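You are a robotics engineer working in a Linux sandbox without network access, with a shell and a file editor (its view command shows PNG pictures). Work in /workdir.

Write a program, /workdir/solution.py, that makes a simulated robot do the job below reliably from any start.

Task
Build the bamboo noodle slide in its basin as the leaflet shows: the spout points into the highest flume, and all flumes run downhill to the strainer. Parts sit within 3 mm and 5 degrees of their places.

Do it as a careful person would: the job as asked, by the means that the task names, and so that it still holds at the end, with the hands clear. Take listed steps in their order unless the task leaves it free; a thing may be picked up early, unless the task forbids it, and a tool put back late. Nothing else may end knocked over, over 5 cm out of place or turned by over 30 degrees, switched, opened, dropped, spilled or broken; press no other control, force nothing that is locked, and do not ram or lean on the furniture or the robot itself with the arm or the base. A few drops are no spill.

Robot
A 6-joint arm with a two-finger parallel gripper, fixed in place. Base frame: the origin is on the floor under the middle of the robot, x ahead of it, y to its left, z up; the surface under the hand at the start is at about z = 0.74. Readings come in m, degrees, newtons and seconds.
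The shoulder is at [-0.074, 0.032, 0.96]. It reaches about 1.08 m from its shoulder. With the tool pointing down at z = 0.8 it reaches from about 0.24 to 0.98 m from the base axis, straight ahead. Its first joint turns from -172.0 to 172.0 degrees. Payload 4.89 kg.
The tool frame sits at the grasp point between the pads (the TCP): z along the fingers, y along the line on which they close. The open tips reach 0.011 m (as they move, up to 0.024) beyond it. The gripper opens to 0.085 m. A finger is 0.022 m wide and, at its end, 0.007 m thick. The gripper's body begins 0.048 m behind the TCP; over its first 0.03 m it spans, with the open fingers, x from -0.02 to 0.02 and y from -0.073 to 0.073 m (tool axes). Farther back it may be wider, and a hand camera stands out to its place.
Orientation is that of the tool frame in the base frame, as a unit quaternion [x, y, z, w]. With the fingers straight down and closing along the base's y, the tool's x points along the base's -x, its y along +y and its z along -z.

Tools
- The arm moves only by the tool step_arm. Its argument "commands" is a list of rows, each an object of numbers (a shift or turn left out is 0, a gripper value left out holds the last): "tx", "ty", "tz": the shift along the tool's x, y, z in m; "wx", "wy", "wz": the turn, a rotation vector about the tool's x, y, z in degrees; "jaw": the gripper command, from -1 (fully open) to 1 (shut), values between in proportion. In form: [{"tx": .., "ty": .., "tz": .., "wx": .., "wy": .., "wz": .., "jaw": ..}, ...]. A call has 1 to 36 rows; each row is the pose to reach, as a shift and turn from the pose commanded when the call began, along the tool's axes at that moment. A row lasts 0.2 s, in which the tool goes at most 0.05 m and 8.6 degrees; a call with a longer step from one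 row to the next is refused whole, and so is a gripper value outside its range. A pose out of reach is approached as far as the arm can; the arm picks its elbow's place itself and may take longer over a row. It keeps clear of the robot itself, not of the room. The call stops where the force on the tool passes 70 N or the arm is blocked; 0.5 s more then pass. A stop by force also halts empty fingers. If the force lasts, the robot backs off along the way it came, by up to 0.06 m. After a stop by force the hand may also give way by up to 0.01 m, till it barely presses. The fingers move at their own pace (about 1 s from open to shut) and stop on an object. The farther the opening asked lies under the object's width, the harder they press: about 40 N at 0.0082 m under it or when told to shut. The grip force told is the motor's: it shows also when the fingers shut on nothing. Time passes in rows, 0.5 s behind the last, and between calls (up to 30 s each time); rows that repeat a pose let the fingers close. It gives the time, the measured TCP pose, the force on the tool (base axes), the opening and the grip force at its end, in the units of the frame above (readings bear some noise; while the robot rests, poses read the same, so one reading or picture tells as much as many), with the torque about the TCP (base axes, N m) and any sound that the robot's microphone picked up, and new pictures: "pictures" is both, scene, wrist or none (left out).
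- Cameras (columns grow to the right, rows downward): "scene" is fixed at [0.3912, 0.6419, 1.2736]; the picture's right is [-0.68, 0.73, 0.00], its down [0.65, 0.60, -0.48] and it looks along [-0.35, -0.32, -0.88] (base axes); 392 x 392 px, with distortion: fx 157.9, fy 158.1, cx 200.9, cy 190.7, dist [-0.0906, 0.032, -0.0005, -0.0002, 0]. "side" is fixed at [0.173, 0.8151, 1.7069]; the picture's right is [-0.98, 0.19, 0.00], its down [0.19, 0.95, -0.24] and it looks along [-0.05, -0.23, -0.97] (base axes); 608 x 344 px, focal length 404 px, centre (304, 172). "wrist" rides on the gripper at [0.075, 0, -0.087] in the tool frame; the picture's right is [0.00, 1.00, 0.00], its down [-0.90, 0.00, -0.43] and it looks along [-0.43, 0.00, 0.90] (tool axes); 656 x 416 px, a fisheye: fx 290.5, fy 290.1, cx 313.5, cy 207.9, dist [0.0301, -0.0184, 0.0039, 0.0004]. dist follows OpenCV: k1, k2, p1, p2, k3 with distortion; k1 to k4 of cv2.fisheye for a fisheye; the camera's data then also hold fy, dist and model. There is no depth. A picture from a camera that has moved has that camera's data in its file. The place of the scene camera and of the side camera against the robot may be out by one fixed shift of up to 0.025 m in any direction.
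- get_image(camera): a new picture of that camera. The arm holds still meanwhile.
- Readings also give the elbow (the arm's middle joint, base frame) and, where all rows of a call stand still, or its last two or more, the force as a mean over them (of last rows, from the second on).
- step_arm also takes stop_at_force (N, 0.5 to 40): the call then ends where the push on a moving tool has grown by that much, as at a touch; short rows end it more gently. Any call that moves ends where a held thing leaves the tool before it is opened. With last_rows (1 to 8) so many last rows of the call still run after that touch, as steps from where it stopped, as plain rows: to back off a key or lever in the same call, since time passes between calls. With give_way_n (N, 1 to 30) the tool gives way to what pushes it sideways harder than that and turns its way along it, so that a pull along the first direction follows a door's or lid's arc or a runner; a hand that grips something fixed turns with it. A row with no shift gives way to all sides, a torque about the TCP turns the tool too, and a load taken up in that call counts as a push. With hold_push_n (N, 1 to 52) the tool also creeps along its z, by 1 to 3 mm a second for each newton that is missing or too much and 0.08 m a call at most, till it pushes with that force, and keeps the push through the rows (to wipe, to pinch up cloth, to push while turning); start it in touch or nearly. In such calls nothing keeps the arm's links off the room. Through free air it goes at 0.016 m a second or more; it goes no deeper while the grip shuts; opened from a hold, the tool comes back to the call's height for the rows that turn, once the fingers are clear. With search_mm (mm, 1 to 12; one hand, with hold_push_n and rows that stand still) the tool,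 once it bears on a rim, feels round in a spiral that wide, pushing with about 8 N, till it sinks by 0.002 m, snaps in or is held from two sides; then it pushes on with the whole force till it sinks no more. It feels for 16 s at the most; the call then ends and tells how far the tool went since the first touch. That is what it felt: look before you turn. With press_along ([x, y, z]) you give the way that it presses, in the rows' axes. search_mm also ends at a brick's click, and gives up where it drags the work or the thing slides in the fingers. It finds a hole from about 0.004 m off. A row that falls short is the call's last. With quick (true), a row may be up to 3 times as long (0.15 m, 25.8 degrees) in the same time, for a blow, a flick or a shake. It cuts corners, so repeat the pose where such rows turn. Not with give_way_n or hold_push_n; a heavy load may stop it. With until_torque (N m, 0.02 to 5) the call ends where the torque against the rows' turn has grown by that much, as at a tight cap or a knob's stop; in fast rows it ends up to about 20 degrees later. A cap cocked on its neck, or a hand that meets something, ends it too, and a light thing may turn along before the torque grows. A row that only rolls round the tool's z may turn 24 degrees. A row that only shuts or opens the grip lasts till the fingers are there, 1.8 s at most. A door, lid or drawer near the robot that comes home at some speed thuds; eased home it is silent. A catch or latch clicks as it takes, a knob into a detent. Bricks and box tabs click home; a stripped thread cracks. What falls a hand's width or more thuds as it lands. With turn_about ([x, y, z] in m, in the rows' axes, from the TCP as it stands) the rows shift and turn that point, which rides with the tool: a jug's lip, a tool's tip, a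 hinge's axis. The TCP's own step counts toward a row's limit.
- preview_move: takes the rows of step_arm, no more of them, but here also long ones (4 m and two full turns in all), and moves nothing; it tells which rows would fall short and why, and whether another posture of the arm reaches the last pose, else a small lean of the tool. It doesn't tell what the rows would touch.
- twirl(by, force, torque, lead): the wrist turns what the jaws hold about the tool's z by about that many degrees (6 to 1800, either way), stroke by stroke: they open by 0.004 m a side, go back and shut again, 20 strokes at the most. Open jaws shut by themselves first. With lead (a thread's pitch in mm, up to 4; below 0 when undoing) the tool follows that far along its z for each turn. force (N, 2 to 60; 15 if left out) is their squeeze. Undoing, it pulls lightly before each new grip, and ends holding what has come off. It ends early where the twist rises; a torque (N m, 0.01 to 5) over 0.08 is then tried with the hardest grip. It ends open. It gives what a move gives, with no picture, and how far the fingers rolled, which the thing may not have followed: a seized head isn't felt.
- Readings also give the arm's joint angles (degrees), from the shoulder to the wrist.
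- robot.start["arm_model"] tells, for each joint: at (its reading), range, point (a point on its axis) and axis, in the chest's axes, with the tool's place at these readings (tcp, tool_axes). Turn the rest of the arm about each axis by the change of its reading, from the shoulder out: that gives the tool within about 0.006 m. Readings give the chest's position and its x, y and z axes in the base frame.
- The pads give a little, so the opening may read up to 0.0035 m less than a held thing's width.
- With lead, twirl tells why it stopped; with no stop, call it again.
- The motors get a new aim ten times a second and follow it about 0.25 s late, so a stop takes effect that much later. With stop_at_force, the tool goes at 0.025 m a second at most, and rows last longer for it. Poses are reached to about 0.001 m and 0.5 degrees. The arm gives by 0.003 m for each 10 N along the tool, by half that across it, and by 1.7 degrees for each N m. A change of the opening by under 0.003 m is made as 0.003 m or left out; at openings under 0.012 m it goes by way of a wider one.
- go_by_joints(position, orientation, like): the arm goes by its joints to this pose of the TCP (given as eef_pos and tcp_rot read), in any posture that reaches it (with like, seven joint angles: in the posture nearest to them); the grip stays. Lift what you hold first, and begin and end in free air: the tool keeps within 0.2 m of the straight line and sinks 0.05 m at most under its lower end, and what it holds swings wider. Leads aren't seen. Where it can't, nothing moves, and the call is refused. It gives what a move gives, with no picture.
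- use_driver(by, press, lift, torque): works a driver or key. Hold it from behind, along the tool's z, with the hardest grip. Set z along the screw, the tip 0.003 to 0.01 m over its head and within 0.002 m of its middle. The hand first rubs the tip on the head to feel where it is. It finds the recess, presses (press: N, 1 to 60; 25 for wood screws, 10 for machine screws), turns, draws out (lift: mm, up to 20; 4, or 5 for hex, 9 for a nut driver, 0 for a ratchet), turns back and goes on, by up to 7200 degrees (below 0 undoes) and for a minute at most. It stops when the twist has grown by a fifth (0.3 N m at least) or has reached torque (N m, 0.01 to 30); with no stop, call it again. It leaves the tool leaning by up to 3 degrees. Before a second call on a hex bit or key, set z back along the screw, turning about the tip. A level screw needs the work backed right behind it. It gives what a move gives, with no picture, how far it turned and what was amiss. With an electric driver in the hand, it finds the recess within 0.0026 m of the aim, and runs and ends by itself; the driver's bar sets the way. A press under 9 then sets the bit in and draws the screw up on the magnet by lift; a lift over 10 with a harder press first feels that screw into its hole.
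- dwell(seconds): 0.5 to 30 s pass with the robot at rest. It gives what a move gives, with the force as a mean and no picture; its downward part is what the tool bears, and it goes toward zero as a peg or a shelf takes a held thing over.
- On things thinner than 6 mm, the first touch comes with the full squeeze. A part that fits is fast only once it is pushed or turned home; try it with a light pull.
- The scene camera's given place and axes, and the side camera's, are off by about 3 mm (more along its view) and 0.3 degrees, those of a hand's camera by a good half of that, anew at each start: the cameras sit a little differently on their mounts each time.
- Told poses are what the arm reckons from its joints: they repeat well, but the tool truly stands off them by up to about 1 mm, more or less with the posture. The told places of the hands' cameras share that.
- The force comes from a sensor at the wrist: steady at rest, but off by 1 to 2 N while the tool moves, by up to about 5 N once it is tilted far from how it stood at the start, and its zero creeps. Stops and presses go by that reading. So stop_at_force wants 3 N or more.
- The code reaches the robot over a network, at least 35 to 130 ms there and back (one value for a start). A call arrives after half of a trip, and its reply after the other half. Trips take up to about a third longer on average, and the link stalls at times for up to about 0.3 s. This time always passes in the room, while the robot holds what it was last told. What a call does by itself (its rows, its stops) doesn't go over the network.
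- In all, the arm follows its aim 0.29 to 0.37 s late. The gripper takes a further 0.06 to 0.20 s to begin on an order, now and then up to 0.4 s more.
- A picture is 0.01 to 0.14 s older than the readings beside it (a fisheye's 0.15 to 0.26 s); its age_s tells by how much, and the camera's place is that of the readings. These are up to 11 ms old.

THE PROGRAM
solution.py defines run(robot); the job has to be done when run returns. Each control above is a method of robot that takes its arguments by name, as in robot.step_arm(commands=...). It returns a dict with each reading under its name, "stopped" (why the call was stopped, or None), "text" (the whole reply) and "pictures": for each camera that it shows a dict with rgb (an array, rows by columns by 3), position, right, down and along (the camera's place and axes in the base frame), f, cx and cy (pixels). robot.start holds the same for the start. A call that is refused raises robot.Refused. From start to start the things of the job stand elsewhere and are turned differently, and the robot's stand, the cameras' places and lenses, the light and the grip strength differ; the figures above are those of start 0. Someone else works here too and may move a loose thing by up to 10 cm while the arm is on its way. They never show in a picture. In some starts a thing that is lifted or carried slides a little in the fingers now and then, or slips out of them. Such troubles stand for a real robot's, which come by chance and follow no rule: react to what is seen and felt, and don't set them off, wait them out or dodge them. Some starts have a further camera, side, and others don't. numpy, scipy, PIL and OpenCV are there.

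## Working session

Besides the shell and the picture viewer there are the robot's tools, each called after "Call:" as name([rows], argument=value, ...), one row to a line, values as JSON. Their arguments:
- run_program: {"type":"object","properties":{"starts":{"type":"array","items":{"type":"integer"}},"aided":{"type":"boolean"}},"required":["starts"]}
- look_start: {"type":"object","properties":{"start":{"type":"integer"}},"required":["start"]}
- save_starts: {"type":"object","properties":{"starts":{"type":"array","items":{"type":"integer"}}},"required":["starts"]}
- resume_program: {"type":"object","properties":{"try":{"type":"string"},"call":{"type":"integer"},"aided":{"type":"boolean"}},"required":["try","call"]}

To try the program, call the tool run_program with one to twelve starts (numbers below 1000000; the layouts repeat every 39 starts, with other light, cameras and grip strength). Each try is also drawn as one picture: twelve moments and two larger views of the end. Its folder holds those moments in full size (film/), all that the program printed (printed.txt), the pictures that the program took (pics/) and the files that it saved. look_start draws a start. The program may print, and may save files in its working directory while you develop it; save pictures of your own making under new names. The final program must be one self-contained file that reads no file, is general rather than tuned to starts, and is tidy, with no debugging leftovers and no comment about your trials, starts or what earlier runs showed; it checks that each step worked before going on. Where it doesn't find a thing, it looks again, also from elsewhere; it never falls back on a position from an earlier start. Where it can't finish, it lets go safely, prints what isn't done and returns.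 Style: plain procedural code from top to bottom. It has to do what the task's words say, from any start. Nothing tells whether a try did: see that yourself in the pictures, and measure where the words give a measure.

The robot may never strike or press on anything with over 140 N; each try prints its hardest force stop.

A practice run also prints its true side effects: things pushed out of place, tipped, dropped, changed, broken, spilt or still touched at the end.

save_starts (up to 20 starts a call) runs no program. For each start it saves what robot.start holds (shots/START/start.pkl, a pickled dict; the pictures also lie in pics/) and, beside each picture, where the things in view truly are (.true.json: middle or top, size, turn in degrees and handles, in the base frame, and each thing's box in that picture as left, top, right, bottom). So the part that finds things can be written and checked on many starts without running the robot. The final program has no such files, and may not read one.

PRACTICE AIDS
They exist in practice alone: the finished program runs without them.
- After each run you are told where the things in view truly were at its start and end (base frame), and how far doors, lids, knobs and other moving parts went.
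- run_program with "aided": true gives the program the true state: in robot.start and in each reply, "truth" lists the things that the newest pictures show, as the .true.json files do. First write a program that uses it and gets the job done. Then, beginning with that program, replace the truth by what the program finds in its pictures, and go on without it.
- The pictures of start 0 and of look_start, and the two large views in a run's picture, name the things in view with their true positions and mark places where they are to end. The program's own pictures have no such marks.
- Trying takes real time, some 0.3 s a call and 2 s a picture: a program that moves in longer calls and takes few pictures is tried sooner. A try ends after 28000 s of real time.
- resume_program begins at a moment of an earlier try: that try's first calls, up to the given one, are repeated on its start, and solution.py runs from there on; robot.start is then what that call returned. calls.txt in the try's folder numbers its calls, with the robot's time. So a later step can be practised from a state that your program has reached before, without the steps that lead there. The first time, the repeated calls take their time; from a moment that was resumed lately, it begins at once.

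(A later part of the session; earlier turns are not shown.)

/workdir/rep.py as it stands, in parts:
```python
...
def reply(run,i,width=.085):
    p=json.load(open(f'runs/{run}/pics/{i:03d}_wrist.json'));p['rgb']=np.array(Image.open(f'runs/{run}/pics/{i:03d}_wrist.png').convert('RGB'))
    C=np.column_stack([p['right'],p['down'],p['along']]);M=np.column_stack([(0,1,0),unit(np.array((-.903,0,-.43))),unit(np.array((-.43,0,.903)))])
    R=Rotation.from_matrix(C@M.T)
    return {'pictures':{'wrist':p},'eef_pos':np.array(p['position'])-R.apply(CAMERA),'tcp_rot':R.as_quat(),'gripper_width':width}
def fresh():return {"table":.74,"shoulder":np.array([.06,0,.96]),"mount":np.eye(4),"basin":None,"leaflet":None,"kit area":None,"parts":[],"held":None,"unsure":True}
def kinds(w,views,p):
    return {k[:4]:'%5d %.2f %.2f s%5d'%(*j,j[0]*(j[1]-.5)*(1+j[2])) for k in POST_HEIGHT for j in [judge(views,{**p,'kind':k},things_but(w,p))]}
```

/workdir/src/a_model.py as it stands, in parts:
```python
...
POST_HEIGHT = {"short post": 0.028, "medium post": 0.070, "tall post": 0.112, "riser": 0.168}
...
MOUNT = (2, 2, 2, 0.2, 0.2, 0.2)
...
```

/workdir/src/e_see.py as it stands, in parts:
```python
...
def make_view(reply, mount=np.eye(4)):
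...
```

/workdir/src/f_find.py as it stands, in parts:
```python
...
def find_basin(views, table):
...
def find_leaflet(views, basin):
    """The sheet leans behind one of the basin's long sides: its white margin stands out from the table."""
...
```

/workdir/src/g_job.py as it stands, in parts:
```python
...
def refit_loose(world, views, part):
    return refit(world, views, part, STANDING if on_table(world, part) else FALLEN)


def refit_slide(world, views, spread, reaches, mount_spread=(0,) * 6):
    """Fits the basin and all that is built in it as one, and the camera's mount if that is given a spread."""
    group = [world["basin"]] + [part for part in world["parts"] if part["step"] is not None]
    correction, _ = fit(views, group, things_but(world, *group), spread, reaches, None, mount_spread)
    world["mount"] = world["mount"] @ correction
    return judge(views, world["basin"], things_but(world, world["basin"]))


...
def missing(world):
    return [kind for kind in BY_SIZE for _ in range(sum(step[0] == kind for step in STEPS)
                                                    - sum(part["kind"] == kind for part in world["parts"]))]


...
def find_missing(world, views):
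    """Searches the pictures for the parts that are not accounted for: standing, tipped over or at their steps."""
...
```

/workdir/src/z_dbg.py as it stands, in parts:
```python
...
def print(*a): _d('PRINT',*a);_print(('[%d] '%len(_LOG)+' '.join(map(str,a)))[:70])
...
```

```bash
cd /workdir && cat src/d_shape.py src/e_see.py; cat rep.py; cat t_a.py
```

```text
# ---------------------------------------------------------------- shapes
# A surface is a pair of arrays: quadrilaterals and their colours.  Profiles are in mm.
GREEN, STRAW, BROWN, WHITE, GREY, PAPER = range(1, 7)


def skin(grid, colours, T=np.eye(4)):
    """The bands between the rows of a grid of points, cut up into short pieces."""
    rows, paints = [grid[0]], []
    for a, b, colour in zip(grid, grid[1:], colours):
        n = int(np.linalg.norm(b - a, axis=1).max() // 9) + 1
        rows += [a + (b - a) * k / n for k in range(1, n + 1)]
        paints += [colour] * n
    grid = apply(T, np.array(rows) / 1000)
    quads = np.stack([grid[:-1, :-1], grid[:-1, 1:], grid[1:, 1:], grid[1:, :-1]], 2)
    return quads.reshape(-1, 4, 3), np.repeat(paints, grid.shape[1] - 1)


def lathe(profile, colours, T=np.eye(4), n=24, arc=360):
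    """Turns rows of radius and height about z."""
    radius, height = np.array(profile, float).T
    a = np.radians(np.linspace(0, arc, n + 1))
    grid = np.stack([np.outer(radius, np.cos(a)), np.outer(radius, np.sin(a)), np.outer(height, np.ones(n + 1))], 2)
    return skin(grid, np.broadcast_to(colours, len(profile) - 1), T)


def post_surfaces(height):
    profile, colours = [(0, 0), (13, 0)], [GREEN]
    for node in np.arange(34.8, height - 10, 42):
        profile += [(13, node - 2), (13.9, node), (13, node + 2)]
        colours += [GREEN, STRAW, STRAW]
    profile += [(radius, height + z) for radius, z in ((13, 0), (5, 0), (5, 8.2), (3, 10.8), (0, 10.8))]
    return [lathe(profile, colours + [GREEN, GREEN, STRAW, STRAW, STRAW])]


def flume_surfaces():
    outer, inner, end, wall = 21.1, 17.4, 75.6, -71.5
    T = frame((0.0012, 0, FLUME_RIM), turn((0, 1, 0), 5.6) @ np.array([[0, 0, 1], [-1, 0, 0], [0, -1, 0]]))
    pipe = [(0, -end), (outer, -end), (outer, end), (inner, end), (inner, wall), (0, wall)]
    rim = np.array([[(outer, 0, end), (inner, 0, end)], [(outer, 0, -end), (inner, 0, wall)],
                    [(-outer, 0, -end), (-inner, 0, wall)], [(-outer, 0, end), (-inner, 0, end)]])
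    feet = [lathe([(0, 0), (11.9, 0), (11.9, 12), (10.4, 24 - 1000 * x * FLUME_SLOPE)], BROWN, frame((x, 0, 0)))
            for x in (-FLUME_FOOT, FLUME_FOOT)]
    return [lathe(pipe, [STRAW, GREEN, STRAW, STRAW, STRAW], T, 16, 180), skin(rim, [STRAW] * 3, T), *feet]


def basin_surfaces():
    square = np.array([(1, -1), (1, 1), (-1, 1), (-1, -1), (1, -1)])
    square = np.vstack([np.linspace(a, b, 20, endpoint=False) for a, b in zip(square, square[1:])] + [square[:1]])
    loops = [(128.1, 105.6, 0), (128.1, 105.6, 19.5), (124.5, 102.2, 19.5), (124.5, 102.2, 8), (0, 0, 8)]
    tray = skin(np.array([np.c_[square * (x, y), np.full(len(square), z)] for x, y, z in loops]), [GREY] * 4)
    ring = lathe([(28.9, 0), (28.9, 5.9), (25.8, 5.9), (25.8, 0)], WHITE, frame((*BASIN_RING, BASIN_FLOOR)), 36)
    peg = [(4.6, 0), (4.6, 9.1), (3, 13.3), (0, 13.3)]
    return [tray, ring] + [lathe(peg, WHITE, frame((*xy, BASIN_FLOOR)), 16) for xy in BASIN_PEGS]


def surfaces_of(kind):
    if kind in POST_HEIGHT:
        return post_surfaces(1000 * POST_HEIGHT[kind])
    if kind == "flume":
        return flume_surfaces()
    if kind == "spout cup":
        return [lathe([(0, 0), (20, 0), (20, 45.6), (16.7, 45.6), (16.7, 17.9), (0, 17.9)], BROWN, n=32),
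                lathe([(5.4, 19), (5.4, 49), (0, 49)], GREEN, frame((0, 0, 0.0272), turn((0, 1, 0), 100)), 16)]
    if kind == "strainer":
        return [lathe([(0, 0), (22.9, 0), (22.9, 8.2), (27.9, 8.2), (28.6, 34.6), (24, 34.6), (24, 11), (0, 11)],
                      BROWN, n=36)]
    if kind == "basin":
        return basin_surfaces()
    sheet = np.array([[(x, 0.589 * s, 0.808 * s) for x in np.linspace(-210, 210, 29)] for s in (0, 328)])
    return [skin(sheet, [PAPER])]


@functools.cache
def shape(kind):
    """The faces of a thing and their edges, with the face that lies across each edge."""
    quads, colours = (np.concatenate(arrays) for arrays in zip(*surfaces_of(kind)))
    areas = np.cross(quads[:, 2] - quads[:, 0], quads[:, 3] - quads[:, 1]) / 2
    ends = np.stack([quads, np.roll(quads, -1, 1)], 2).reshape(-1, 2, 3)
    keys = np.unique(np.round(ends.mean(1) * 1e5 + 0.123), axis=0, return_inverse=True)[1].ravel()
    faces = np.arange(len(keys)) // 4
    across = np.where(np.bincount(keys)[keys] == 2, np.bincount(keys, faces)[keys] - faces, faces).astype(int)
    real = np.linalg.norm(ends[:, 1] - ends[:, 0], axis=1) > 1e-5
    return {"quads": quads, "colours": colours, "middles": quads.mean(1), "normals": unit(areas),
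            "areas": np.linalg.norm(areas, axis=1), "ends": ends[real], "faces": faces[real], "across": across[real]}


# ---------------------------------------------------------------- pictures
def project(view, points):
    """Columns and rows at which the fisheye shows points of the base frame."""
    p = (points - view["pose"][:3, 3]) @ view["pose"][:3, :3]
    radius = np.hypot(p[..., 0], p[..., 1]) + 1e-12
    angle = np.arctan2(radius, p[..., 2])
    scale = angle * np.polyval([*view["dist"][::-1], 1], np.minimum(angle, 1.4) ** 2) / radius
    return view["centre"] + view["focal"] * p[..., :2] * scale[..., None]


def pick_pixels(image, pixels):
    """Nearest pixels; those outside the picture are taken from its border."""
    column = np.clip(np.rint(pixels[..., 0]), 0, image.shape[1] - 1).astype(int)
    row = np.clip(np.rint(pixels[..., 1]), 0, image.shape[0] - 1).astype(int)
    return image[row, column]


def ramp(values, low, high):
    return np.clip((values - low) / (high - low), 0, 1)


def without_cast(rgb, where):
    """Evens out red and blue so that the cooler, plain areas of a picture look about grey."""
    red, _, blue = rgb[where & (rgb.min(2) > 40) & (rgb.max(2) < 248)].T.astype(float)
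    cast = np.quantile(np.log(red / blue), 0.3) + 0.05 if len(red) else 0
    gains = np.exp(np.clip(cast, -0.25, 0.25) * np.array([-0.5, 0, 0.5]))
    return np.minimum(rgb * gains, 250 * gains.min()).astype(np.float32)


def likeness(rgb):
    """How much each pixel looks plain, green, straw and brown."""
    smooth = cv2.GaussianBlur(rgb, (0, 0), 0.7)
    red, green, blue = np.moveaxis(np.log((smooth + 8) / np.maximum(280 - smooth, 20)), 2, 0)
    yellow = (red + green) / 2 - blue
    hue = np.degrees(np.arctan2(red - green, np.maximum(yellow, 0.01)))
    bamboo = ramp(yellow + 0.25 * np.maximum(green - red - 0.35, 0), 0.18, 0.42)
    warm = bamboo * ramp(hue, -22, -10)
    return np.dstack([1 - bamboo, bamboo * ramp(hue, -8, -20), warm * ramp(hue, 40, 16),
                      warm * ramp(hue, -8, 13)]).astype(np.float32)


def make_view(reply, mount=np.eye(4)):
    picture = reply["pictures"]["wrist"]
    told = frame(picture["position"], np.column_stack([picture[axis] for axis in ("right", "down", "along")]))
    told[:3, :3] = Rotation.from_matrix(told[:3, :3]).as_matrix()
    view = {"pose": told @ mount, "dist": picture["dist"], "centre": np.array([picture["cx"], picture["cy"]]),
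            "focal": np.array([picture["f"], picture["fy"]])}
    rows, columns = np.indices(picture["rgb"].shape[:2])
    free = (np.hypot(columns - picture["cx"], rows - picture["cy"]) < 1.1 * picture["f"]).astype(np.uint8)
    free[[0, 1, -2, -1]] = free[:, [0, 1, -2, -1]] = 0
    signs = np.array([(x, y, z) for x in (-1, 1) for y in (-1, 1) for z in (-1, 0, 1)])
    for middle, half in zip(*hand_boxes(reply["gripper_width"])):
        if middle[2] > -0.08:
            corners = project(view, apply(tool_pose(reply), middle + signs * (half + 0.001)))
            cv2.fillConvexPoly(free, cv2.convexHull(np.rint(corners).astype(np.int32)), 0)
    view["free"] = free > 0
    balanced = without_cast(picture["rgb"], view["free"])
    view["likes"] = likeness(balanced)
    view["light"] = balanced.mean(2)
    view["tones"] = balanced ** 2 @ np.float32([[0.33, 0.9, 0.4], [0.34, -0.9, 0.4], [0.33, 0, -0.8]])
    return view


def extent(view, thing):
    """The corners of the box that a thing takes up in a picture."""
    pixels = project(view, apply(thing["pose"], shape(thing["kind"])["middles"][::5]))
    return pixels.min(0) - 15, pixels.max(0) + 15


def may_glare(colours, normals):
    """The level top of a post can mirror a lamp and lose its colour."""
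    return (colours == GREEN) & (normals[:, 2] > 0.95)


def draw(view, things, around):
    """Which face shows in each pixel around some of the things, and what there is to know about those faces."""
    eye = view["pose"][:3, 3]
    boxes = np.array([extent(view, thing) for thing in around]).reshape(-1, 2, 2)
    low, high = np.maximum(boxes[:, 0].min(0, initial=1e4), 0), np.minimum(boxes[:, 1].max(0, initial=0), 700)
    layers = []
    for number, thing in enumerate(things):
        model, T = shape(thing["kind"]), thing["pose"]
        first, last = extent(view, thing)
        if (last < low).any() or (first > high).any():
            continue
        middles, normals = apply(T, model["middles"]), model["normals"] @ T[:3, :3].T
        ahead = (unit(middles - eye) @ view["pose"][:3, 2] > 0.3) & (np.sum(normals * (eye - middles), 1) > 0)
        layers.append((project(view, apply(T, model["quads"][ahead])), middles[ahead], normals[ahead],
                       model["colours"][ahead], np.full(ahead.sum(), number)))
    layers.append((np.zeros((1, 4, 2)), np.zeros((1, 3)), np.zeros((1, 3)), [0], [-1]))
    corners, middles, normals, colours, owners = (np.concatenate(arrays) for arrays in zip(*layers))
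    distance = np.linalg.norm(middles - eye, axis=1) + 0.02 * (colours >= GREY) * (normals[:, 2] > 0.5)
    canvas = np.full(view["free"].shape, -1, np.int32)
    corners = np.rint(corners * 16).astype(np.int32)
    wanted = np.flatnonzero(np.all((corners.max(1) > 16 * low) & (corners.min(1) < 16 * high), axis=1))
    for face in wanted[np.argsort(-distance[wanted])].tolist():
        cv2.fillConvexPoly(canvas, corners[face], face, shift=4)
    return {"faces": canvas, "middles": middles, "normals": normals, "colours": colours, "owners": owners,
            "glossy": may_glare(colours, normals)}


def outline(view, thing, drawing):
    """Visible points on the edges of a thing, the outward direction in the picture, and the colours on both sides."""
    model, T = shape(thing["kind"]), thing["pose"]
    eye = apply(np.linalg.inv(T), view["pose"][:3, 3])
    facing = np.sum(model["normals"] * unit(eye - model["middles"]), 1)
    own, other = model["faces"], model["across"]
    crease = np.sum(model["normals"][own] * model["normals"][other], 1) < 0.5
    border = (model["colours"][own] != model["colours"][other]) | crease
    edge_on = 0.12 * crease  # the two edges of such a face can't be told apart
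    live = (facing[own] > edge_on) & ((facing[other] <= edge_on) | border & (own < other) | (own == other))
    ends, colours = model["ends"][live], model["colours"][own[live]]
    pixels = project(view, apply(T, ends))
    along = pixels[:, 1] - pixels[:, 0]
    lengths = np.linalg.norm(along, axis=1)
    counts = np.clip(np.ceil(lengths / 3), 1, 8).astype(int)
    edge = np.repeat(np.arange(len(ends)), counts)
    share = (np.arange(len(edge)) - (np.cumsum(counts) - counts)[edge] + 0.5) / counts[edge]
    out = unit(along[edge, ::-1] * (-1, 1))
    places = apply(T, ends[edge, 0] + share[:, None] * (ends[edge, 1] - ends[edge, 0]))
    pixels = project(view, places)
    inner, outer = (pick_pixels(drawing["faces"], pixels + side * out) for side in (-1.5, 1.8))
    visible = np.sum((places - drawing["middles"][outer]) * drawing["normals"][outer], 1) > -0.0007
    visible &= drawing["colours"][inner] == colours[edge]
    visible &= pick_pixels(view["free"], pixels + 3 * out) & pick_pixels(view["free"], pixels - 3 * out)
    edges = {"places": places, "out": out, "pixels": pixels, "lengths": (lengths / counts)[edge],
             "inner": colours[edge], "outer": drawing["colours"][outer], "glossy": drawing["glossy"][inner]}
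    return {name: values[visible] for name, values in edges.items()}


def match_edges(view, edges, reach):
    """How far outward of each drawn edge the picture has one of that sort, and how clear that is."""
    steps = np.arange(-reach - 2.5, reach + 2.6, 0.5)
    at = (edges["pixels"][:, None] + steps[:, None] * edges["out"][:, None]).astype(np.float32)
    tones, likes = (cv2.remap(view[name], at, None, cv2.INTER_LINEAR) for name in ("tones", "likes"))
    change = (tones[:, 2:-6] - tones[:, 6:-2]) / (2 * np.sqrt(tones[..., :1].mean(1, keepdims=True) + 130))
    strength = np.linalg.norm(change, axis=2)
    inner, outer = edges["inner"][:, None], edges["outer"][:, None]
    own = np.take_along_axis(likes, np.where(inner < WHITE, inner, 0)[..., None], 2)[..., 0]
    inside, outside = own[:, :-8], own[:, 8:]
    fitting = np.where((inner == outer) | (inner >= WHITE), inside, np.maximum(inside - 0.85 * outside, 0))
    fitting *= (inner != WHITE) | (outer == WHITE) | (change[..., 0] > 0)
    peaks = (strength[:, 1:-1] >= strength[:, :-2]) & (strength[:, 1:-1] > strength[:, 2:])
    peaks &= pick_pixels(view["free"], at[:, 5:-5])
    clear = peaks * fitting[:, 1:-1] * strength[:, 1:-1] / (strength[:, 1:-1] + 15) * (strength[:, 1:-1] > 6)
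    best = np.argmax(clear * (1 - 0.4 * np.abs(steps[5:-5]) / reach), axis=1)
    rows = np.arange(len(best))
    before, peak, after = (strength[rows, best + k] for k in range(3))
    return steps[5 + best] + 0.25 * (after - before) / np.maximum(2 * peak - before - after, 1e-6), clear[rows, best]


def motion(values):
    """The pose that a shift in mm and a turn in degrees make."""
    return frame(values[:3] / 1000, Rotation.from_rotvec(values[3:6], degrees=True).as_matrix())


def leverage(slopes, places, axes):
    """Pixels that edges move outward for each mm and degree of a motion along and about some axes."""
    return np.hstack([slopes @ axes[:3, :3] / 1000,
                      np.radians(np.cross(places - axes[:3, 3], slopes) @ axes[:3, :3])])


def fit(views, group, others, spread, reaches=(9, 6, 4, 2.5, 2), axes=None, mount_spread=(0,) * 6):
    """Moves a group of things as one until their edges lie on those in the pictures.

    A spread tells how far off a pose may be, in mm along and degrees about the axes.
    Returns the correction for the camera's mount and how uncertain the group's pose remains.
    """
    axes = frame(group[0]["pose"][:3, 3]) if axes is None else axes
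    origins = [np.linalg.inv(axes) @ thing["pose"] for thing in group]
    cameras = [view["pose"] for view in views]
    stiffness = 1 / np.maximum(np.r_[spread, mount_spread], 1e-4) ** 2
    total, information = np.zeros(12), np.diag(stiffness)
    for reach in reaches:
        rows = [np.zeros((0, 14))]
        for view in views:
            drawing = draw(view, group + others, group)
            for thing in group:
                edges = outline(view, thing, drawing)
                if len(edges["out"]) > 3:
                    offsets, clear = match_edges(view, edges, reach)
                    moved = project(view, edges["places"] + 1e-5 * np.eye(3)[:, None]) - edges["pixels"]
                    slopes = np.sum(moved * edges["out"], 2).T / 1e-5
                    trust = np.where((edges["inner"] == edges["outer"]) & (reach > 3), 0.15, 1)
                    trust[edges["inner"] == GREY] = 0.01 if reach > 2 else 0.3  # the wall's edges lie close together
                    rows.append(np.c_[leverage(slopes, edges["places"], shifted(axes, axes[:3, :3] @ total[:3] / 1000)),
                                      -leverage(slopes, edges["places"], view["pose"]),
                                      offsets, clear * trust * edges["lengths"] / 3])
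        rows = np.vstack(rows)
        step = np.zeros(12)
        for scale in reach * np.array([1, 0.5, 0.33, 0.33, 0.33]):
            weights = rows[:, 13] / (1 + ((rows[:, 12] - rows[:, :12] @ step) / scale) ** 2) ** 2
            information = rows[:, :12].T @ (rows[:, :12] * weights[:, None]) + np.diag(stiffness)
            step = np.linalg.solve(information, rows[:, :12].T @ (weights * rows[:, 12]) - stiffness * total)
        total += step
        for thing, origin in zip(group, origins):
            thing["pose"] = axes @ motion(total) @ origin
        for view, camera in zip(views, cameras):
            view["pose"] = camera @ motion(total[6:])
    return motion(total[6:]), np.sqrt(np.diag(np.linalg.inv(information))[:6])


def judge(views, thing, others):
    """How many pixels of a thing should show, the share that has its colours, and the share of its outline found."""
    pixels = coloured = length = found = 0
    for view in views:
        drawing = draw(view, [thing] + others, [thing])
        shown = (drawing["owners"][drawing["faces"]] == 0) & view["free"]
        faces = drawing["faces"][shown]
        colours = drawing["colours"][faces]
        likes = view["likes"][shown][np.arange(len(faces)), np.where(colours < WHITE, colours, 0)]
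        pixels += np.where(drawing["glossy"][faces], likes, 1).sum()
        coloured += likes.sum()
        edges = outline(view, thing, drawing)
        if len(edges["out"]):
            offsets, clear = match_edges(view, edges, 2)
            hits = ramp(clear, 0.05, 0.2) * ramp(np.abs(offsets), 1.8, 0.8)
            counted = edges["lengths"] * np.where(edges["inner"] != edges["outer"], 1, 0.5 * (edges["inner"] < WHITE))
            length += counted @ np.where(edges["glossy"], np.maximum(hits, 0.3), 1)
            found += counted @ hits
    return pixels, coloured / max(pixels, 1), found / max(length, 1)
import json,sys,pickle,glob,copy,time
from PIL import Image
for f in('a_model','b_plan','c_move','d_shape','e_see','f_find','g_job'): exec(open(f'src/{f}.py').read())
def reply(run,i,width=.085):
    p=json.load(open(f'runs/{run}/pics/{i:03d}_wrist.json'));p['rgb']=np.array(Image.open(f'runs/{run}/pics/{i:03d}_wrist.png').convert('RGB'))
    C=np.column_stack([p['right'],p['down'],p['along']]);M=np.column_stack([(0,1,0),unit(np.array((-.903,0,-.43))),unit(np.array((-.43,0,.903)))])
    R=Rotation.from_matrix(C@M.T)
    return {'pictures':{'wrist':p},'eef_pos':np.array(p['position'])-R.apply(CAMERA),'tcp_rot':R.as_quat(),'gripper_width':width}
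def fresh():return {"table":.74,"shoulder":np.array([.06,0,.96]),"mount":np.eye(4),"basin":None,"leaflet":None,"kit area":None,"parts":[],"held":None,"unsure":True}
def kinds(w,views,p):
    return {k[:4]:'%5d %.2f %.2f s%5d'%(*j,j[0]*(j[1]-.5)*(1+j[2])) for k in POST_HEIGHT for j in [judge(views,{**p,'kind':k},things_but(w,p))]}
from rep import *
r='027_start1011';w=fresh()
w['basin']=find_basin([make_view(reply(r,5))],.74) or find_basin([make_view(reply(r,9))],.74)
V=[make_view(reply(r,i)) for i in (9,14)];refit_slide(w,V,(8,8,0,0,0,3),(6,4,3,2),MOUNT);w['leaflet']=find_leaflet(V,w['basin'])
V=[make_view(reply(r,i),w['mount']) for i in (18,24,27,31,34)];refit_slide(w,V,(3,3,0,0,0,1),(5,3,2))
find_missing(w,V)
for p in w['parts']:
    print(p['kind'],p['pose'][:2,3].round(3),'%.2f'%p['rating'],kinds(w,V,p) if p['kind'] in POST_HEIGHT else '')
```

```bash
cd /workdir && cat > t_a.py <<'E'
from rep import *
r='027_start1011';w=fresh()
w['basin']=find_basin([make_view(reply(r,18))],.74) or find_basin([make_view(reply(r,24))],.74)
V=[make_view(reply(r,i)) for i in (18,24)];refit_slide(w,V,(8,8,0,0,0,3),(6,4,3,2),MOUNT);w['leaflet']=find_leaflet(V,w['basin'])
V=[make_view(reply(r,i),w['mount']) for i in (27,31,34,38,41)];refit_slide(w,V,(3,3,0,0,0,1),(5,3,2))
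find_missing(w,V)
for p in w['parts']:
    print(p['kind'],p['pose'][:2,3].round(3),'%.2f'%p['rating'],kinds(w,V,p) if p['kind'] in POST_HEIGHT else '')
print(missing(w))
V+=[make_view(reply(r,i),w['mount']) for i in (45,49,55)]
refit_slide(w, V, (5, 5, 0, 0, 0, 2), (5, 3, 2, 2), MOUNT)
for p in w['parts']:
    refit_loose(w,V,p)
    print(p['kind'],p['pose'][:2,3].round(3),'%.2f'%p['rating'],kinds(w,V,p) if p['kind'] in POST_HEIGHT else '')
E
time python t_a.py; cat runs/027_start1011/printed.txt; ls runs/027_start1011/pics | grep png | tr '\n' ' '; cat runs/027_start1008/printed.txt;  ls runs/027_start1008/pics | grep png | tr '\n' ' '
```

```text
flume [0.221 0.743] 0.82 
flume [0.258 0.814] 0.76 
flume [0.05  0.583] 0.88 
strainer [0.117 0.834] 0.81 
spout cup [0.06  0.731] 0.67 
riser [0.284 0.296] 0.32 {'shor': ' 1450 0.76 0.68 s  625', 'medi': ' 2806 0.80 0.69 s 1449', 'tall': ' 4123 0.87 0.81 s 2772', 'rise': ' 5568 0.61 0.52 s  966'}
tall post [0.216 0.351] 0.72 {'shor': ' 1627 0.74 0.68 s  651', 'medi': ' 2916 0.78 0.69 s 1398', 'tall': ' 4616 0.86 0.84 s 3056', 'rise': ' 6668 0.60 0.46 s 1000'}
tall post [0.388 0.283] 0.58 {'shor': '  917 0.74 0.79 s  397', 'medi': ' 1496 0.77 0.75 s  697', 'tall': ' 2160 0.80 0.73 s 1109', 'rise': ' 2735 0.84 0.82 s 1672'}
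medium post [0.163 0.352] 0.73 {'shor': ' 1699 0.76 0.68 s  757', 'medi': ' 3045 0.86 0.85 s 2044', 'tall': ' 3854 0.61 0.42 s  577', 'rise': ' 6301 0.38 0.30 s -953'}
medium post [0.066 0.448] 0.77 {'shor': ' 1400 0.79 0.71 s  685', 'medi': ' 2271 0.86 0.90 s 1548', 'tall': ' 2737 0.66 0.47 s  625', 'rise': ' 4034 0.45 0.32 s -273'}
short post [0.064 0.347] 0.83 {'shor': ' 1403 0.87 0.96 s 1014', 'medi': ' 1934 0.53 0.41 s   70', 'tall': ' 2911 0.36 0.29 s -536', 'rise': ' 4582 0.23 0.20 s-1510'}
short post [0.008 0.364] 0.84 {'shor': ' 1124 0.87 0.97 s  810', 'medi': ' 1472 0.54 0.40 s   85', 'tall': ' 2395 0.34 0.27 s -486', 'rise': ' 4096 0.20 0.19 s-1481'}
[]
flume [0.221 0.743] 0.81 
flume [0.258 0.814] 0.78 
flume [0.05  0.583] 0.86 
strainer [0.117 0.834] 0.82 
spout cup [0.06  0.731] 0.70 
riser [0.284 0.296] 0.35 {'shor': ' 2076 0.77 0.67 s  952', 'medi': ' 4157 0.82 0.72 s 2311', 'tall': ' 6390 0.89 0.85 s 4627', 'rise': ' 8595 0.63 0.56 s 1736'}
tall post [0.216 0.35 ] 0.77 {'shor': ' 2955 0.76 0.69 s 1301', 'medi': ' 5200 0.80 0.72 s 2713', 'tall': ' 8183 0.88 0.87 s 5817', 'rise': '11394 0.62 0.53 s 2016'}
tall post [0.388 0.283] 0.58 {'shor': '  966 0.75 0.79 s  423', 'medi': ' 1622 0.77 0.75 s  754', 'tall': ' 2362 0.80 0.73 s 1215', 'rise': ' 3514 0.86 0.82 s 2302'}
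medium post [0.163 0.352] 0.77 {'shor': ' 2571 0.77 0.67 s 1166', 'medi': ' 4910 0.88 0.88 s 3538', 'tall': ' 6734 0.57 0.43 s  650', 'rise': ' 9903 0.39 0.34 s-1389'}
medium post [0.066 0.447] 0.79 {'shor': ' 3068 0.75 0.68 s 1272', 'medi': ' 5784 0.87 0.91 s 4045', 'tall': ' 8363 0.58 0.45 s  973', 'rise': '12890 0.38 0.33 s-2083'}
short post [0.064 0.347] 0.84 {'shor': ' 1955 0.86 0.97 s 1394', 'medi': ' 2608 0.55 0.48 s  212', 'tall': ' 3575 0.41 0.35 s -433', 'rise': ' 5250 0.28 0.26 s-1461'}
short post [0.008 0.364] 0.84 {'shor': ' 1806 0.88 0.95 s 1358', 'medi': ' 2687 0.49 0.40 s  -35', 'tall': ' 4400 0.30 0.27 s-1092', 'rise': ' 7140 0.19 0.20 s-2684'}
Setback: the riser is gone from its place.
Setback: the fingers did not get round the tall post.
Setback: the fingers did not get round the tall post.
Setback: the fingers did not get round the tall post.
Setback: the fingers did not get round the tall post.
Setback: the fingers did not get round the tall post.
Not done: step 9 (tall post), step 10 (flume), step 11 (riser), step 12 (spout cup)
000_scene.png 000_side.png 000_wrist.png 005_wrist.png 009_wrist.png 014_wrist.png 018_wrist.png 024_wrist.png 027_wrist.png 031_wrist.png 034_wrist.png 038_wrist.png 041_wrist.png 045_wrist.png 049_wrist.png 055_wrist.png 060_wrist.png 064_wrist.png 071_wrist.png 073_wrist.png 076_wrist.png 080_wrist.png 084_wrist.png 087_wrist.png 093_wrist.png 095_wrist.png 099_wrist.png 102_wrist.png 107_wrist.png 110_wrist.png 117_wrist.png 119_wrist.png 123_wrist.png 126_wrist.png 131_wrist.png 134_wrist.png 141_wrist.png 143_wrist.png 147_wrist.png 150_wrist.png 155_wrist.png 158_wrist.png 164_wrist.png 166_wrist.png 169_wrist.png 172_wrist.png 178_wrist.png 181_wrist.png 187_wrist.png 189_wrist.png 192_wrist.png 195_wrist.png 200_wrist.png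 203_wrist.png 210_wrist.png 212_wrist.png 215_wrist.png 218_wrist.png 223_wrist.png 226_wrist.png 233_wrist.png 235_wrist.png 238_wrist.png 241_wrist.png 246_wrist.png 249_wrist.png 252_wrist.png 255_wrist.png 258_wrist.png 261_wrist.png 265_wrist.png 271_wrist.png 274_wrist.png 277_wrist.png 281_wrist.png 284_wrist.png 287_wrist.png 294_wrist.png 297_wrist.png 300_wrist.png 303_wrist.png 306_wrist.png 311_wrist.png 318_wrist.png 321_wrist.png 324_wrist.png 328_wrist.png 331_wrist.png 334_wrist.png 341_wrist.png 344_wrist.png 347_wrist.png 350_wrist.png 353_wrist.png 358_wrist.png 365_wrist.png Setback: the medium post slipped out of the fingers.
Setback: no medium post can be brought to its place.
Setback: no medium post can be brought to its place.
Setback: no medium post can be brought to its place.
Setback: no medium post can be brought to its place.
Setback: no medium post can be brought to its place.
Not done: step 6 (medium post), step 7 (flume), step 8 (tall post), step 9 (tall post), step 10 (flume), step 11 (riser), step 12 (spout cup)
000_scene.png 000_side.png 000_wrist.png 004_wrist.png 008_wrist.png 013_wrist.png 019_wrist.png 023_wrist.png 027_wrist.png 030_wrist.png 034_wrist.png 038_wrist.png 042_wrist.png 048_wrist.png 052_wrist.png 057_wrist.png 063_wrist.png 065_wrist.png 069_wrist.png 072_wrist.png 077_wrist.png 081_wrist.png 088_wrist.png 091_wrist.png 094_wrist.png 098_wrist.png 101_wrist.png 105_wrist.png 112_wrist.png 115_wrist.png 117_wrist.png 121_wrist.png 124_wrist.png 129_wrist.png 134_wrist.png 137_wrist.png 143_wrist.png 145_wrist.png 148_wrist.png 151_wrist.png 155_wrist.png 158_wrist.png 165_wrist.png 167_wrist.png 171_wrist.png 174_wrist.png 179_wrist.png 182_wrist.png 190_wrist.png 193_wrist.png 196_wrist.png 199_wrist.png 202_wrist.png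 206_wrist.png 209_wrist.png 212_wrist.png 215_wrist.png 219_wrist.png 222_wrist.png 225_wrist.png 228_wrist.png 232_wrist.png 236_wrist.png 239_wrist.png 242_wrist.png 246_wrist.png 249_wrist.png 252_wrist.png 255_wrist.png 258_wrist.png 262_wrist.png 265_wrist.png 268_wrist.png 271_wrist.png 274_wrist.png 277_wrist.png 281_wrist.png 284_wrist.png 287_wrist.png 292_wrist.png 295_wrist.png 298_wrist.png 301_wrist.png 304_wrist.png 307_wrist.png 311_wrist.png 314_wrist.png 317_wrist.png 320_wrist.png 324_wrist.png 327_wrist.png 330_wrist.png 333_wrist.png 336_wrist.png 339_wrist.png 343_wrist.png 347_wrist.png 350_wrist.png 353_wrist.png 356_wrist.png 359_wrist.png 363_wrist.png 366_wrist.png 369_wrist.png 372_wrist.png 375_wrist.png 379_wrist.png 382_wrist.png 385_wrist.png 388_wrist.png 391_wrist.png 394_wrist.png 397_wrist.png 402_wrist.png 405_wrist.png 408_wrist.png 411_wrist.png 414_wrist.png 417_wrist.png 420_wrist.png 423_wrist.png 427_wrist.png 430_wrist.png 433_wrist.png 436_wrist.png 439_wrist.png 442_wrist.png 445_wrist.png 448_wrist.png 452_wrist.png 456_wrist.png 459_wrist.png 462_wrist.png 465_wrist.png 
real	0m42.178s
user	0m54.922s
sys	0m1.668s
```

```bash
cd /workdir && cat src/z_dbg.py; cat ov2.py | head -30; ls runs | sed 's/_start.*//' | sort | uniq -c | tr '\n' ' '; du -sh runs; df -h /workdir | tail -1; sed -n 125,165p runs/027_start1008/calls.txt | cut -c1-170; sed -n 195,210p runs/027_start1008/calls.txt | cut -c1-200
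```

```text
# ================================================================ DEBUG
import pickle as _pk, time as _tm, traceback as _tb, sys as _sys, copy as _cp
_L0=_sys._getframe().f_lineno;_OUT=[];_LOG=[];_W=[None];_TR=[None];_print=print
def _d(*a): _OUT.append(' '.join(map(str,a)))
def print(*a): _d('PRINT',*a);_print(('[%d] '%len(_LOG)+' '.join(map(str,a)))[:70])
def _mv(T): return np.round(np.r_[T[:3,3]*1000,Rotation.from_matrix(T[:3,:3]).as_rotvec(degrees=True)],1).tolist()
_NAMES={'short':'short post','medium':'medium post','tall':'tall post','riser':'riser','flume':'flume','cup':'spout cup','strainer':'strainer','basin':'basin','leaflet':'leaflet'}
def _conv(t):
    k=([v for n,v in _NAMES.items() if n in t['name']]+[t['name']])[0]
    R=spin(t['yaw']);p=np.array(t['centre']);p[2]=t['foot_top_z'][0]
    if k=='spout cup':p=p-R[:,0]*.0145
    if k=='leaflet':p=p-R[:,1]*.0965
    return dict(kind=k,pose=frame(p,R),tilt=t['tilt'])
def _err(t):
    C=[u for u in (_TR[0] or []) if u['kind']==t['kind']]
    if not C:return ''
    c=min(C,key=lambda u:np.linalg.norm((u['pose']-t['pose'])[:3,3]))
    return 'err %s %s tilt %s/%.1f'%(np.round((t['pose']-c['pose'])[:3,3]*1000,1).tolist(),'' if t['kind'] in ROUND else round(float(wrap(heading(t['pose'][:3,0])-heading(c['pose'][:3,0]))),1),c['tilt'],angle_between(t['pose'][:3,2],UP))
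_STD=('time_s','eef_pos','tcp_rot','ft_force','ft_torque','gripper_width','grip_force','joint angles','elbow','chest position','chest axes','mean force',"joints allow a turn about the tool's z of")
_take_in=take_in
def take_in(world,o):
    _W[0]=world
    tag='<'.join([f.name for f in _tb.extract_stack() if f.name in _TAGS and f.lineno<_L0][::-1][:3])
    e={k:v for k,v in o.items() if k!='pictures'};e['tag']=tag
    if o.get('pictures'):
        e['pictures']={c:{**p,'rgb':cv2.imencode('.png',np.ascontiguousarray(p['rgb']),[cv2.IMWRITE_PNG_COMPRESSION,1])[1]} for c,p in o['pictures'].items()}
        e['world']=_cp.deepcopy(world)
        if o.get('truth'):_TR[0]=[_conv(t) for t in o['truth']]
    _LOG.append(e)
    extra=[l[:70] for l in o['text'].split('\n') if l.split(':')[0] not in _STD and 'picture' not in l]
    _d('%3d %.1f'%(len(_LOG)-1,o['time_s']),tag,o['eef_pos'],'F',o['ft_force'],'w',o['gripper_width'],extra or '',o['stopped'] or '')
    _take_in(world,o)
_TAGS={'look','look_from','glide','feel_down','rise','travel','set_opening','take','measure','carry','seat','let_go','put_back','transfer','survey','calibrate','locate_basin','locate_leaflet'}
_judge=judge
_refit=refit
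def refit(world,views,part,*a,**k):
    p=part['pose'];r=_refit(world,views,part,*a,**k)
    _d('      refit',part['kind'],r,'%d %.2f %.2f'%_judge(views,part,things_but(world,part)),'d',_mv(np.linalg.inv(p)@part['pose']),_err(part));return r
_refit_slide=refit_slide
def refit_slide(world,views,*a,**k):
    p=world['basin']['pose'];r=_refit_slide(world,views,*a,**k)
    _d('      slide','%d %.2f %.2f'%r,np.array(_mv(np.linalg.inv(p)@world['basin']['pose']))[[0,1,5]].tolist(),_err(world['basin']),('mount',_mv(world['mount'])) if len(a)>2 else '');return r
_search=search
def search(world,views,kind,tilt):
    t=_tm.process_time();r=_search(world,views,kind,tilt)
    _d('      search',kind,tilt if any(tilt) else '','%.1fs'%(_tm.process_time()-t),(np.round(r['pose'][:3,3],3).tolist(),round(float(r['rating']),2),_err(r)) if r else None);return r
_transfer=transfer
def transfer(robot,world,plan):
    _d('STEP',plan['step'],plan['part']['kind'],'merit %.1f'%plan['merit'],'lean',round(angle_between(-(plan['part']['pose']@plan['hold'])[:3,2],UP)),round(angle_between(-(plan['goal']@plan['hold'])[:3,2],UP)))
    if plan['step'] is None:_print('[%d] aside'%len(_LOG),plan['part']['kind'])
    return _transfer(robot,world,plan)
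_feel_down=feel_down
def feel_down(robot,world,*a):
    r=_feel_down(robot,world,*a)
    f=_sys._getframe(1)
    if f.f_code.co_name=='seat':_d('      depth',np.round((world['tool']-over(world,f.f_locals['goal'],0))[:3,3]*1000,1).tolist(),'nudge',f.f_locals['nudge']*1000)
    return r
_run=run
def run(robot):
    try:_run(robot)
    except BaseException:
        _d(_tb.format_exc());raise
    finally:
        _d('cpu %.0f'%_tm.process_time())
        _pk.dump(_LOG,open('log.pkl','wb'));open('dbg.txt','w').write('\n'.join(_OUT)+'\n')
"""python ov2.py RUN:i,RUN:j cols scale [box]"""
from lab import *
ims=[];s=float(sys.argv[3])
for a in sys.argv[1].split(','):
    r,i=a.split(':');o=pickle.load(open(f'runs/{r}/log.pkl','rb'))[int(i)];p=o['pictures']['wrist'];p['rgb']=cv2.imdecode(p['rgb'],1);w=o['world'];v=make_view(o,w['mount'])
    if w['held']: w['held']['pose']=tool_pose(o)@w['in hand']
    box=list(map(int,sys.argv[4].split(','))) if len(sys.argv)>4 else None
    ims.append(overlay(v,things_but(w),int(s+.99),box) if things_but(w) else v['rgb'])
    if '-l' in sys.argv:
        v['rgb']=np.dstack([v['likes'][...,2]*.5+v['likes'][...,3]*.5,v['likes'][...,1],v['likes'][...,0]]).clip(0,1)*255;ims.append(overlay(v,things_but(w),int(s+.99),box))
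sheet(ims,int(sys.argv[2]),'v/s.png',s/int(s+.99))
      1 002       1 004       1 005       1 006       1 007       8 008       2 009       1 010       8 011      10 012       1 013      12 014       1 015       6 016       1 017       1 018       4 019      12 020       1 021      12 022       1 023      12 024       2 025       1 026      12 027 7.0G	runs
/dev/vda        252G  8.5G   73G  11% /
125 250.2 s preview_move
126 254.8 s step_arm
127 255.7 s step_arm
128 257.0 s step_arm
129 261.6 s step_arm
130 262.5 s step_arm
131 263.9 s step_arm
132 265.3 s step_arm
133 265.4 s preview_move
134 270.1 s step_arm
135 272.7 s step_arm
136 273.6 s step_arm
137 275.3 s step_arm
138 276.2 s step_arm
139 277.7 s step_arm
140 280.0 s step_arm
141 280.9 s step_arm
142 283.0 s step_arm
143 284.8 s step_arm
144 285.7 s step_arm
145 286.9 s preview_move
146 291.7 s step_arm
147 295.2 s step_arm
148 296.2 s step_arm
149 297.5 s step_arm
150 302.0 s step_arm
151 303.0 s step_arm
152 304.8 s step_arm
153 306.2 s step_arm
154 306.3 s preview_move
155 308.2 s step_arm
156 308.2 s preview_move
157 312.0 s step_arm
158 312.9 s step_arm
159 313.0 s preview_move
160 315.2 s step_arm
161 316.1 s step_arm
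162 316.2 s preview_move
163 318.4 s step_arm
164 319.4 s step_arm
165 319.5 s preview_move
195 376.8 s preview_move
196 379.0 s step_arm
197 379.9 s step_arm
198 380.0 s preview_move
199 384.8 s step_arm
200 388.1 s step_arm
201 389.1 s step_arm
202 389.2 s preview_move
203 391.4 s step_arm
204 392.3 s step_arm
205 392.4 s preview_move
206 394.8 s step_arm
207 395.7 s step_arm
208 400.1 s preview_move
209 404.9 s step_arm
210 405.8 s step_arm
```

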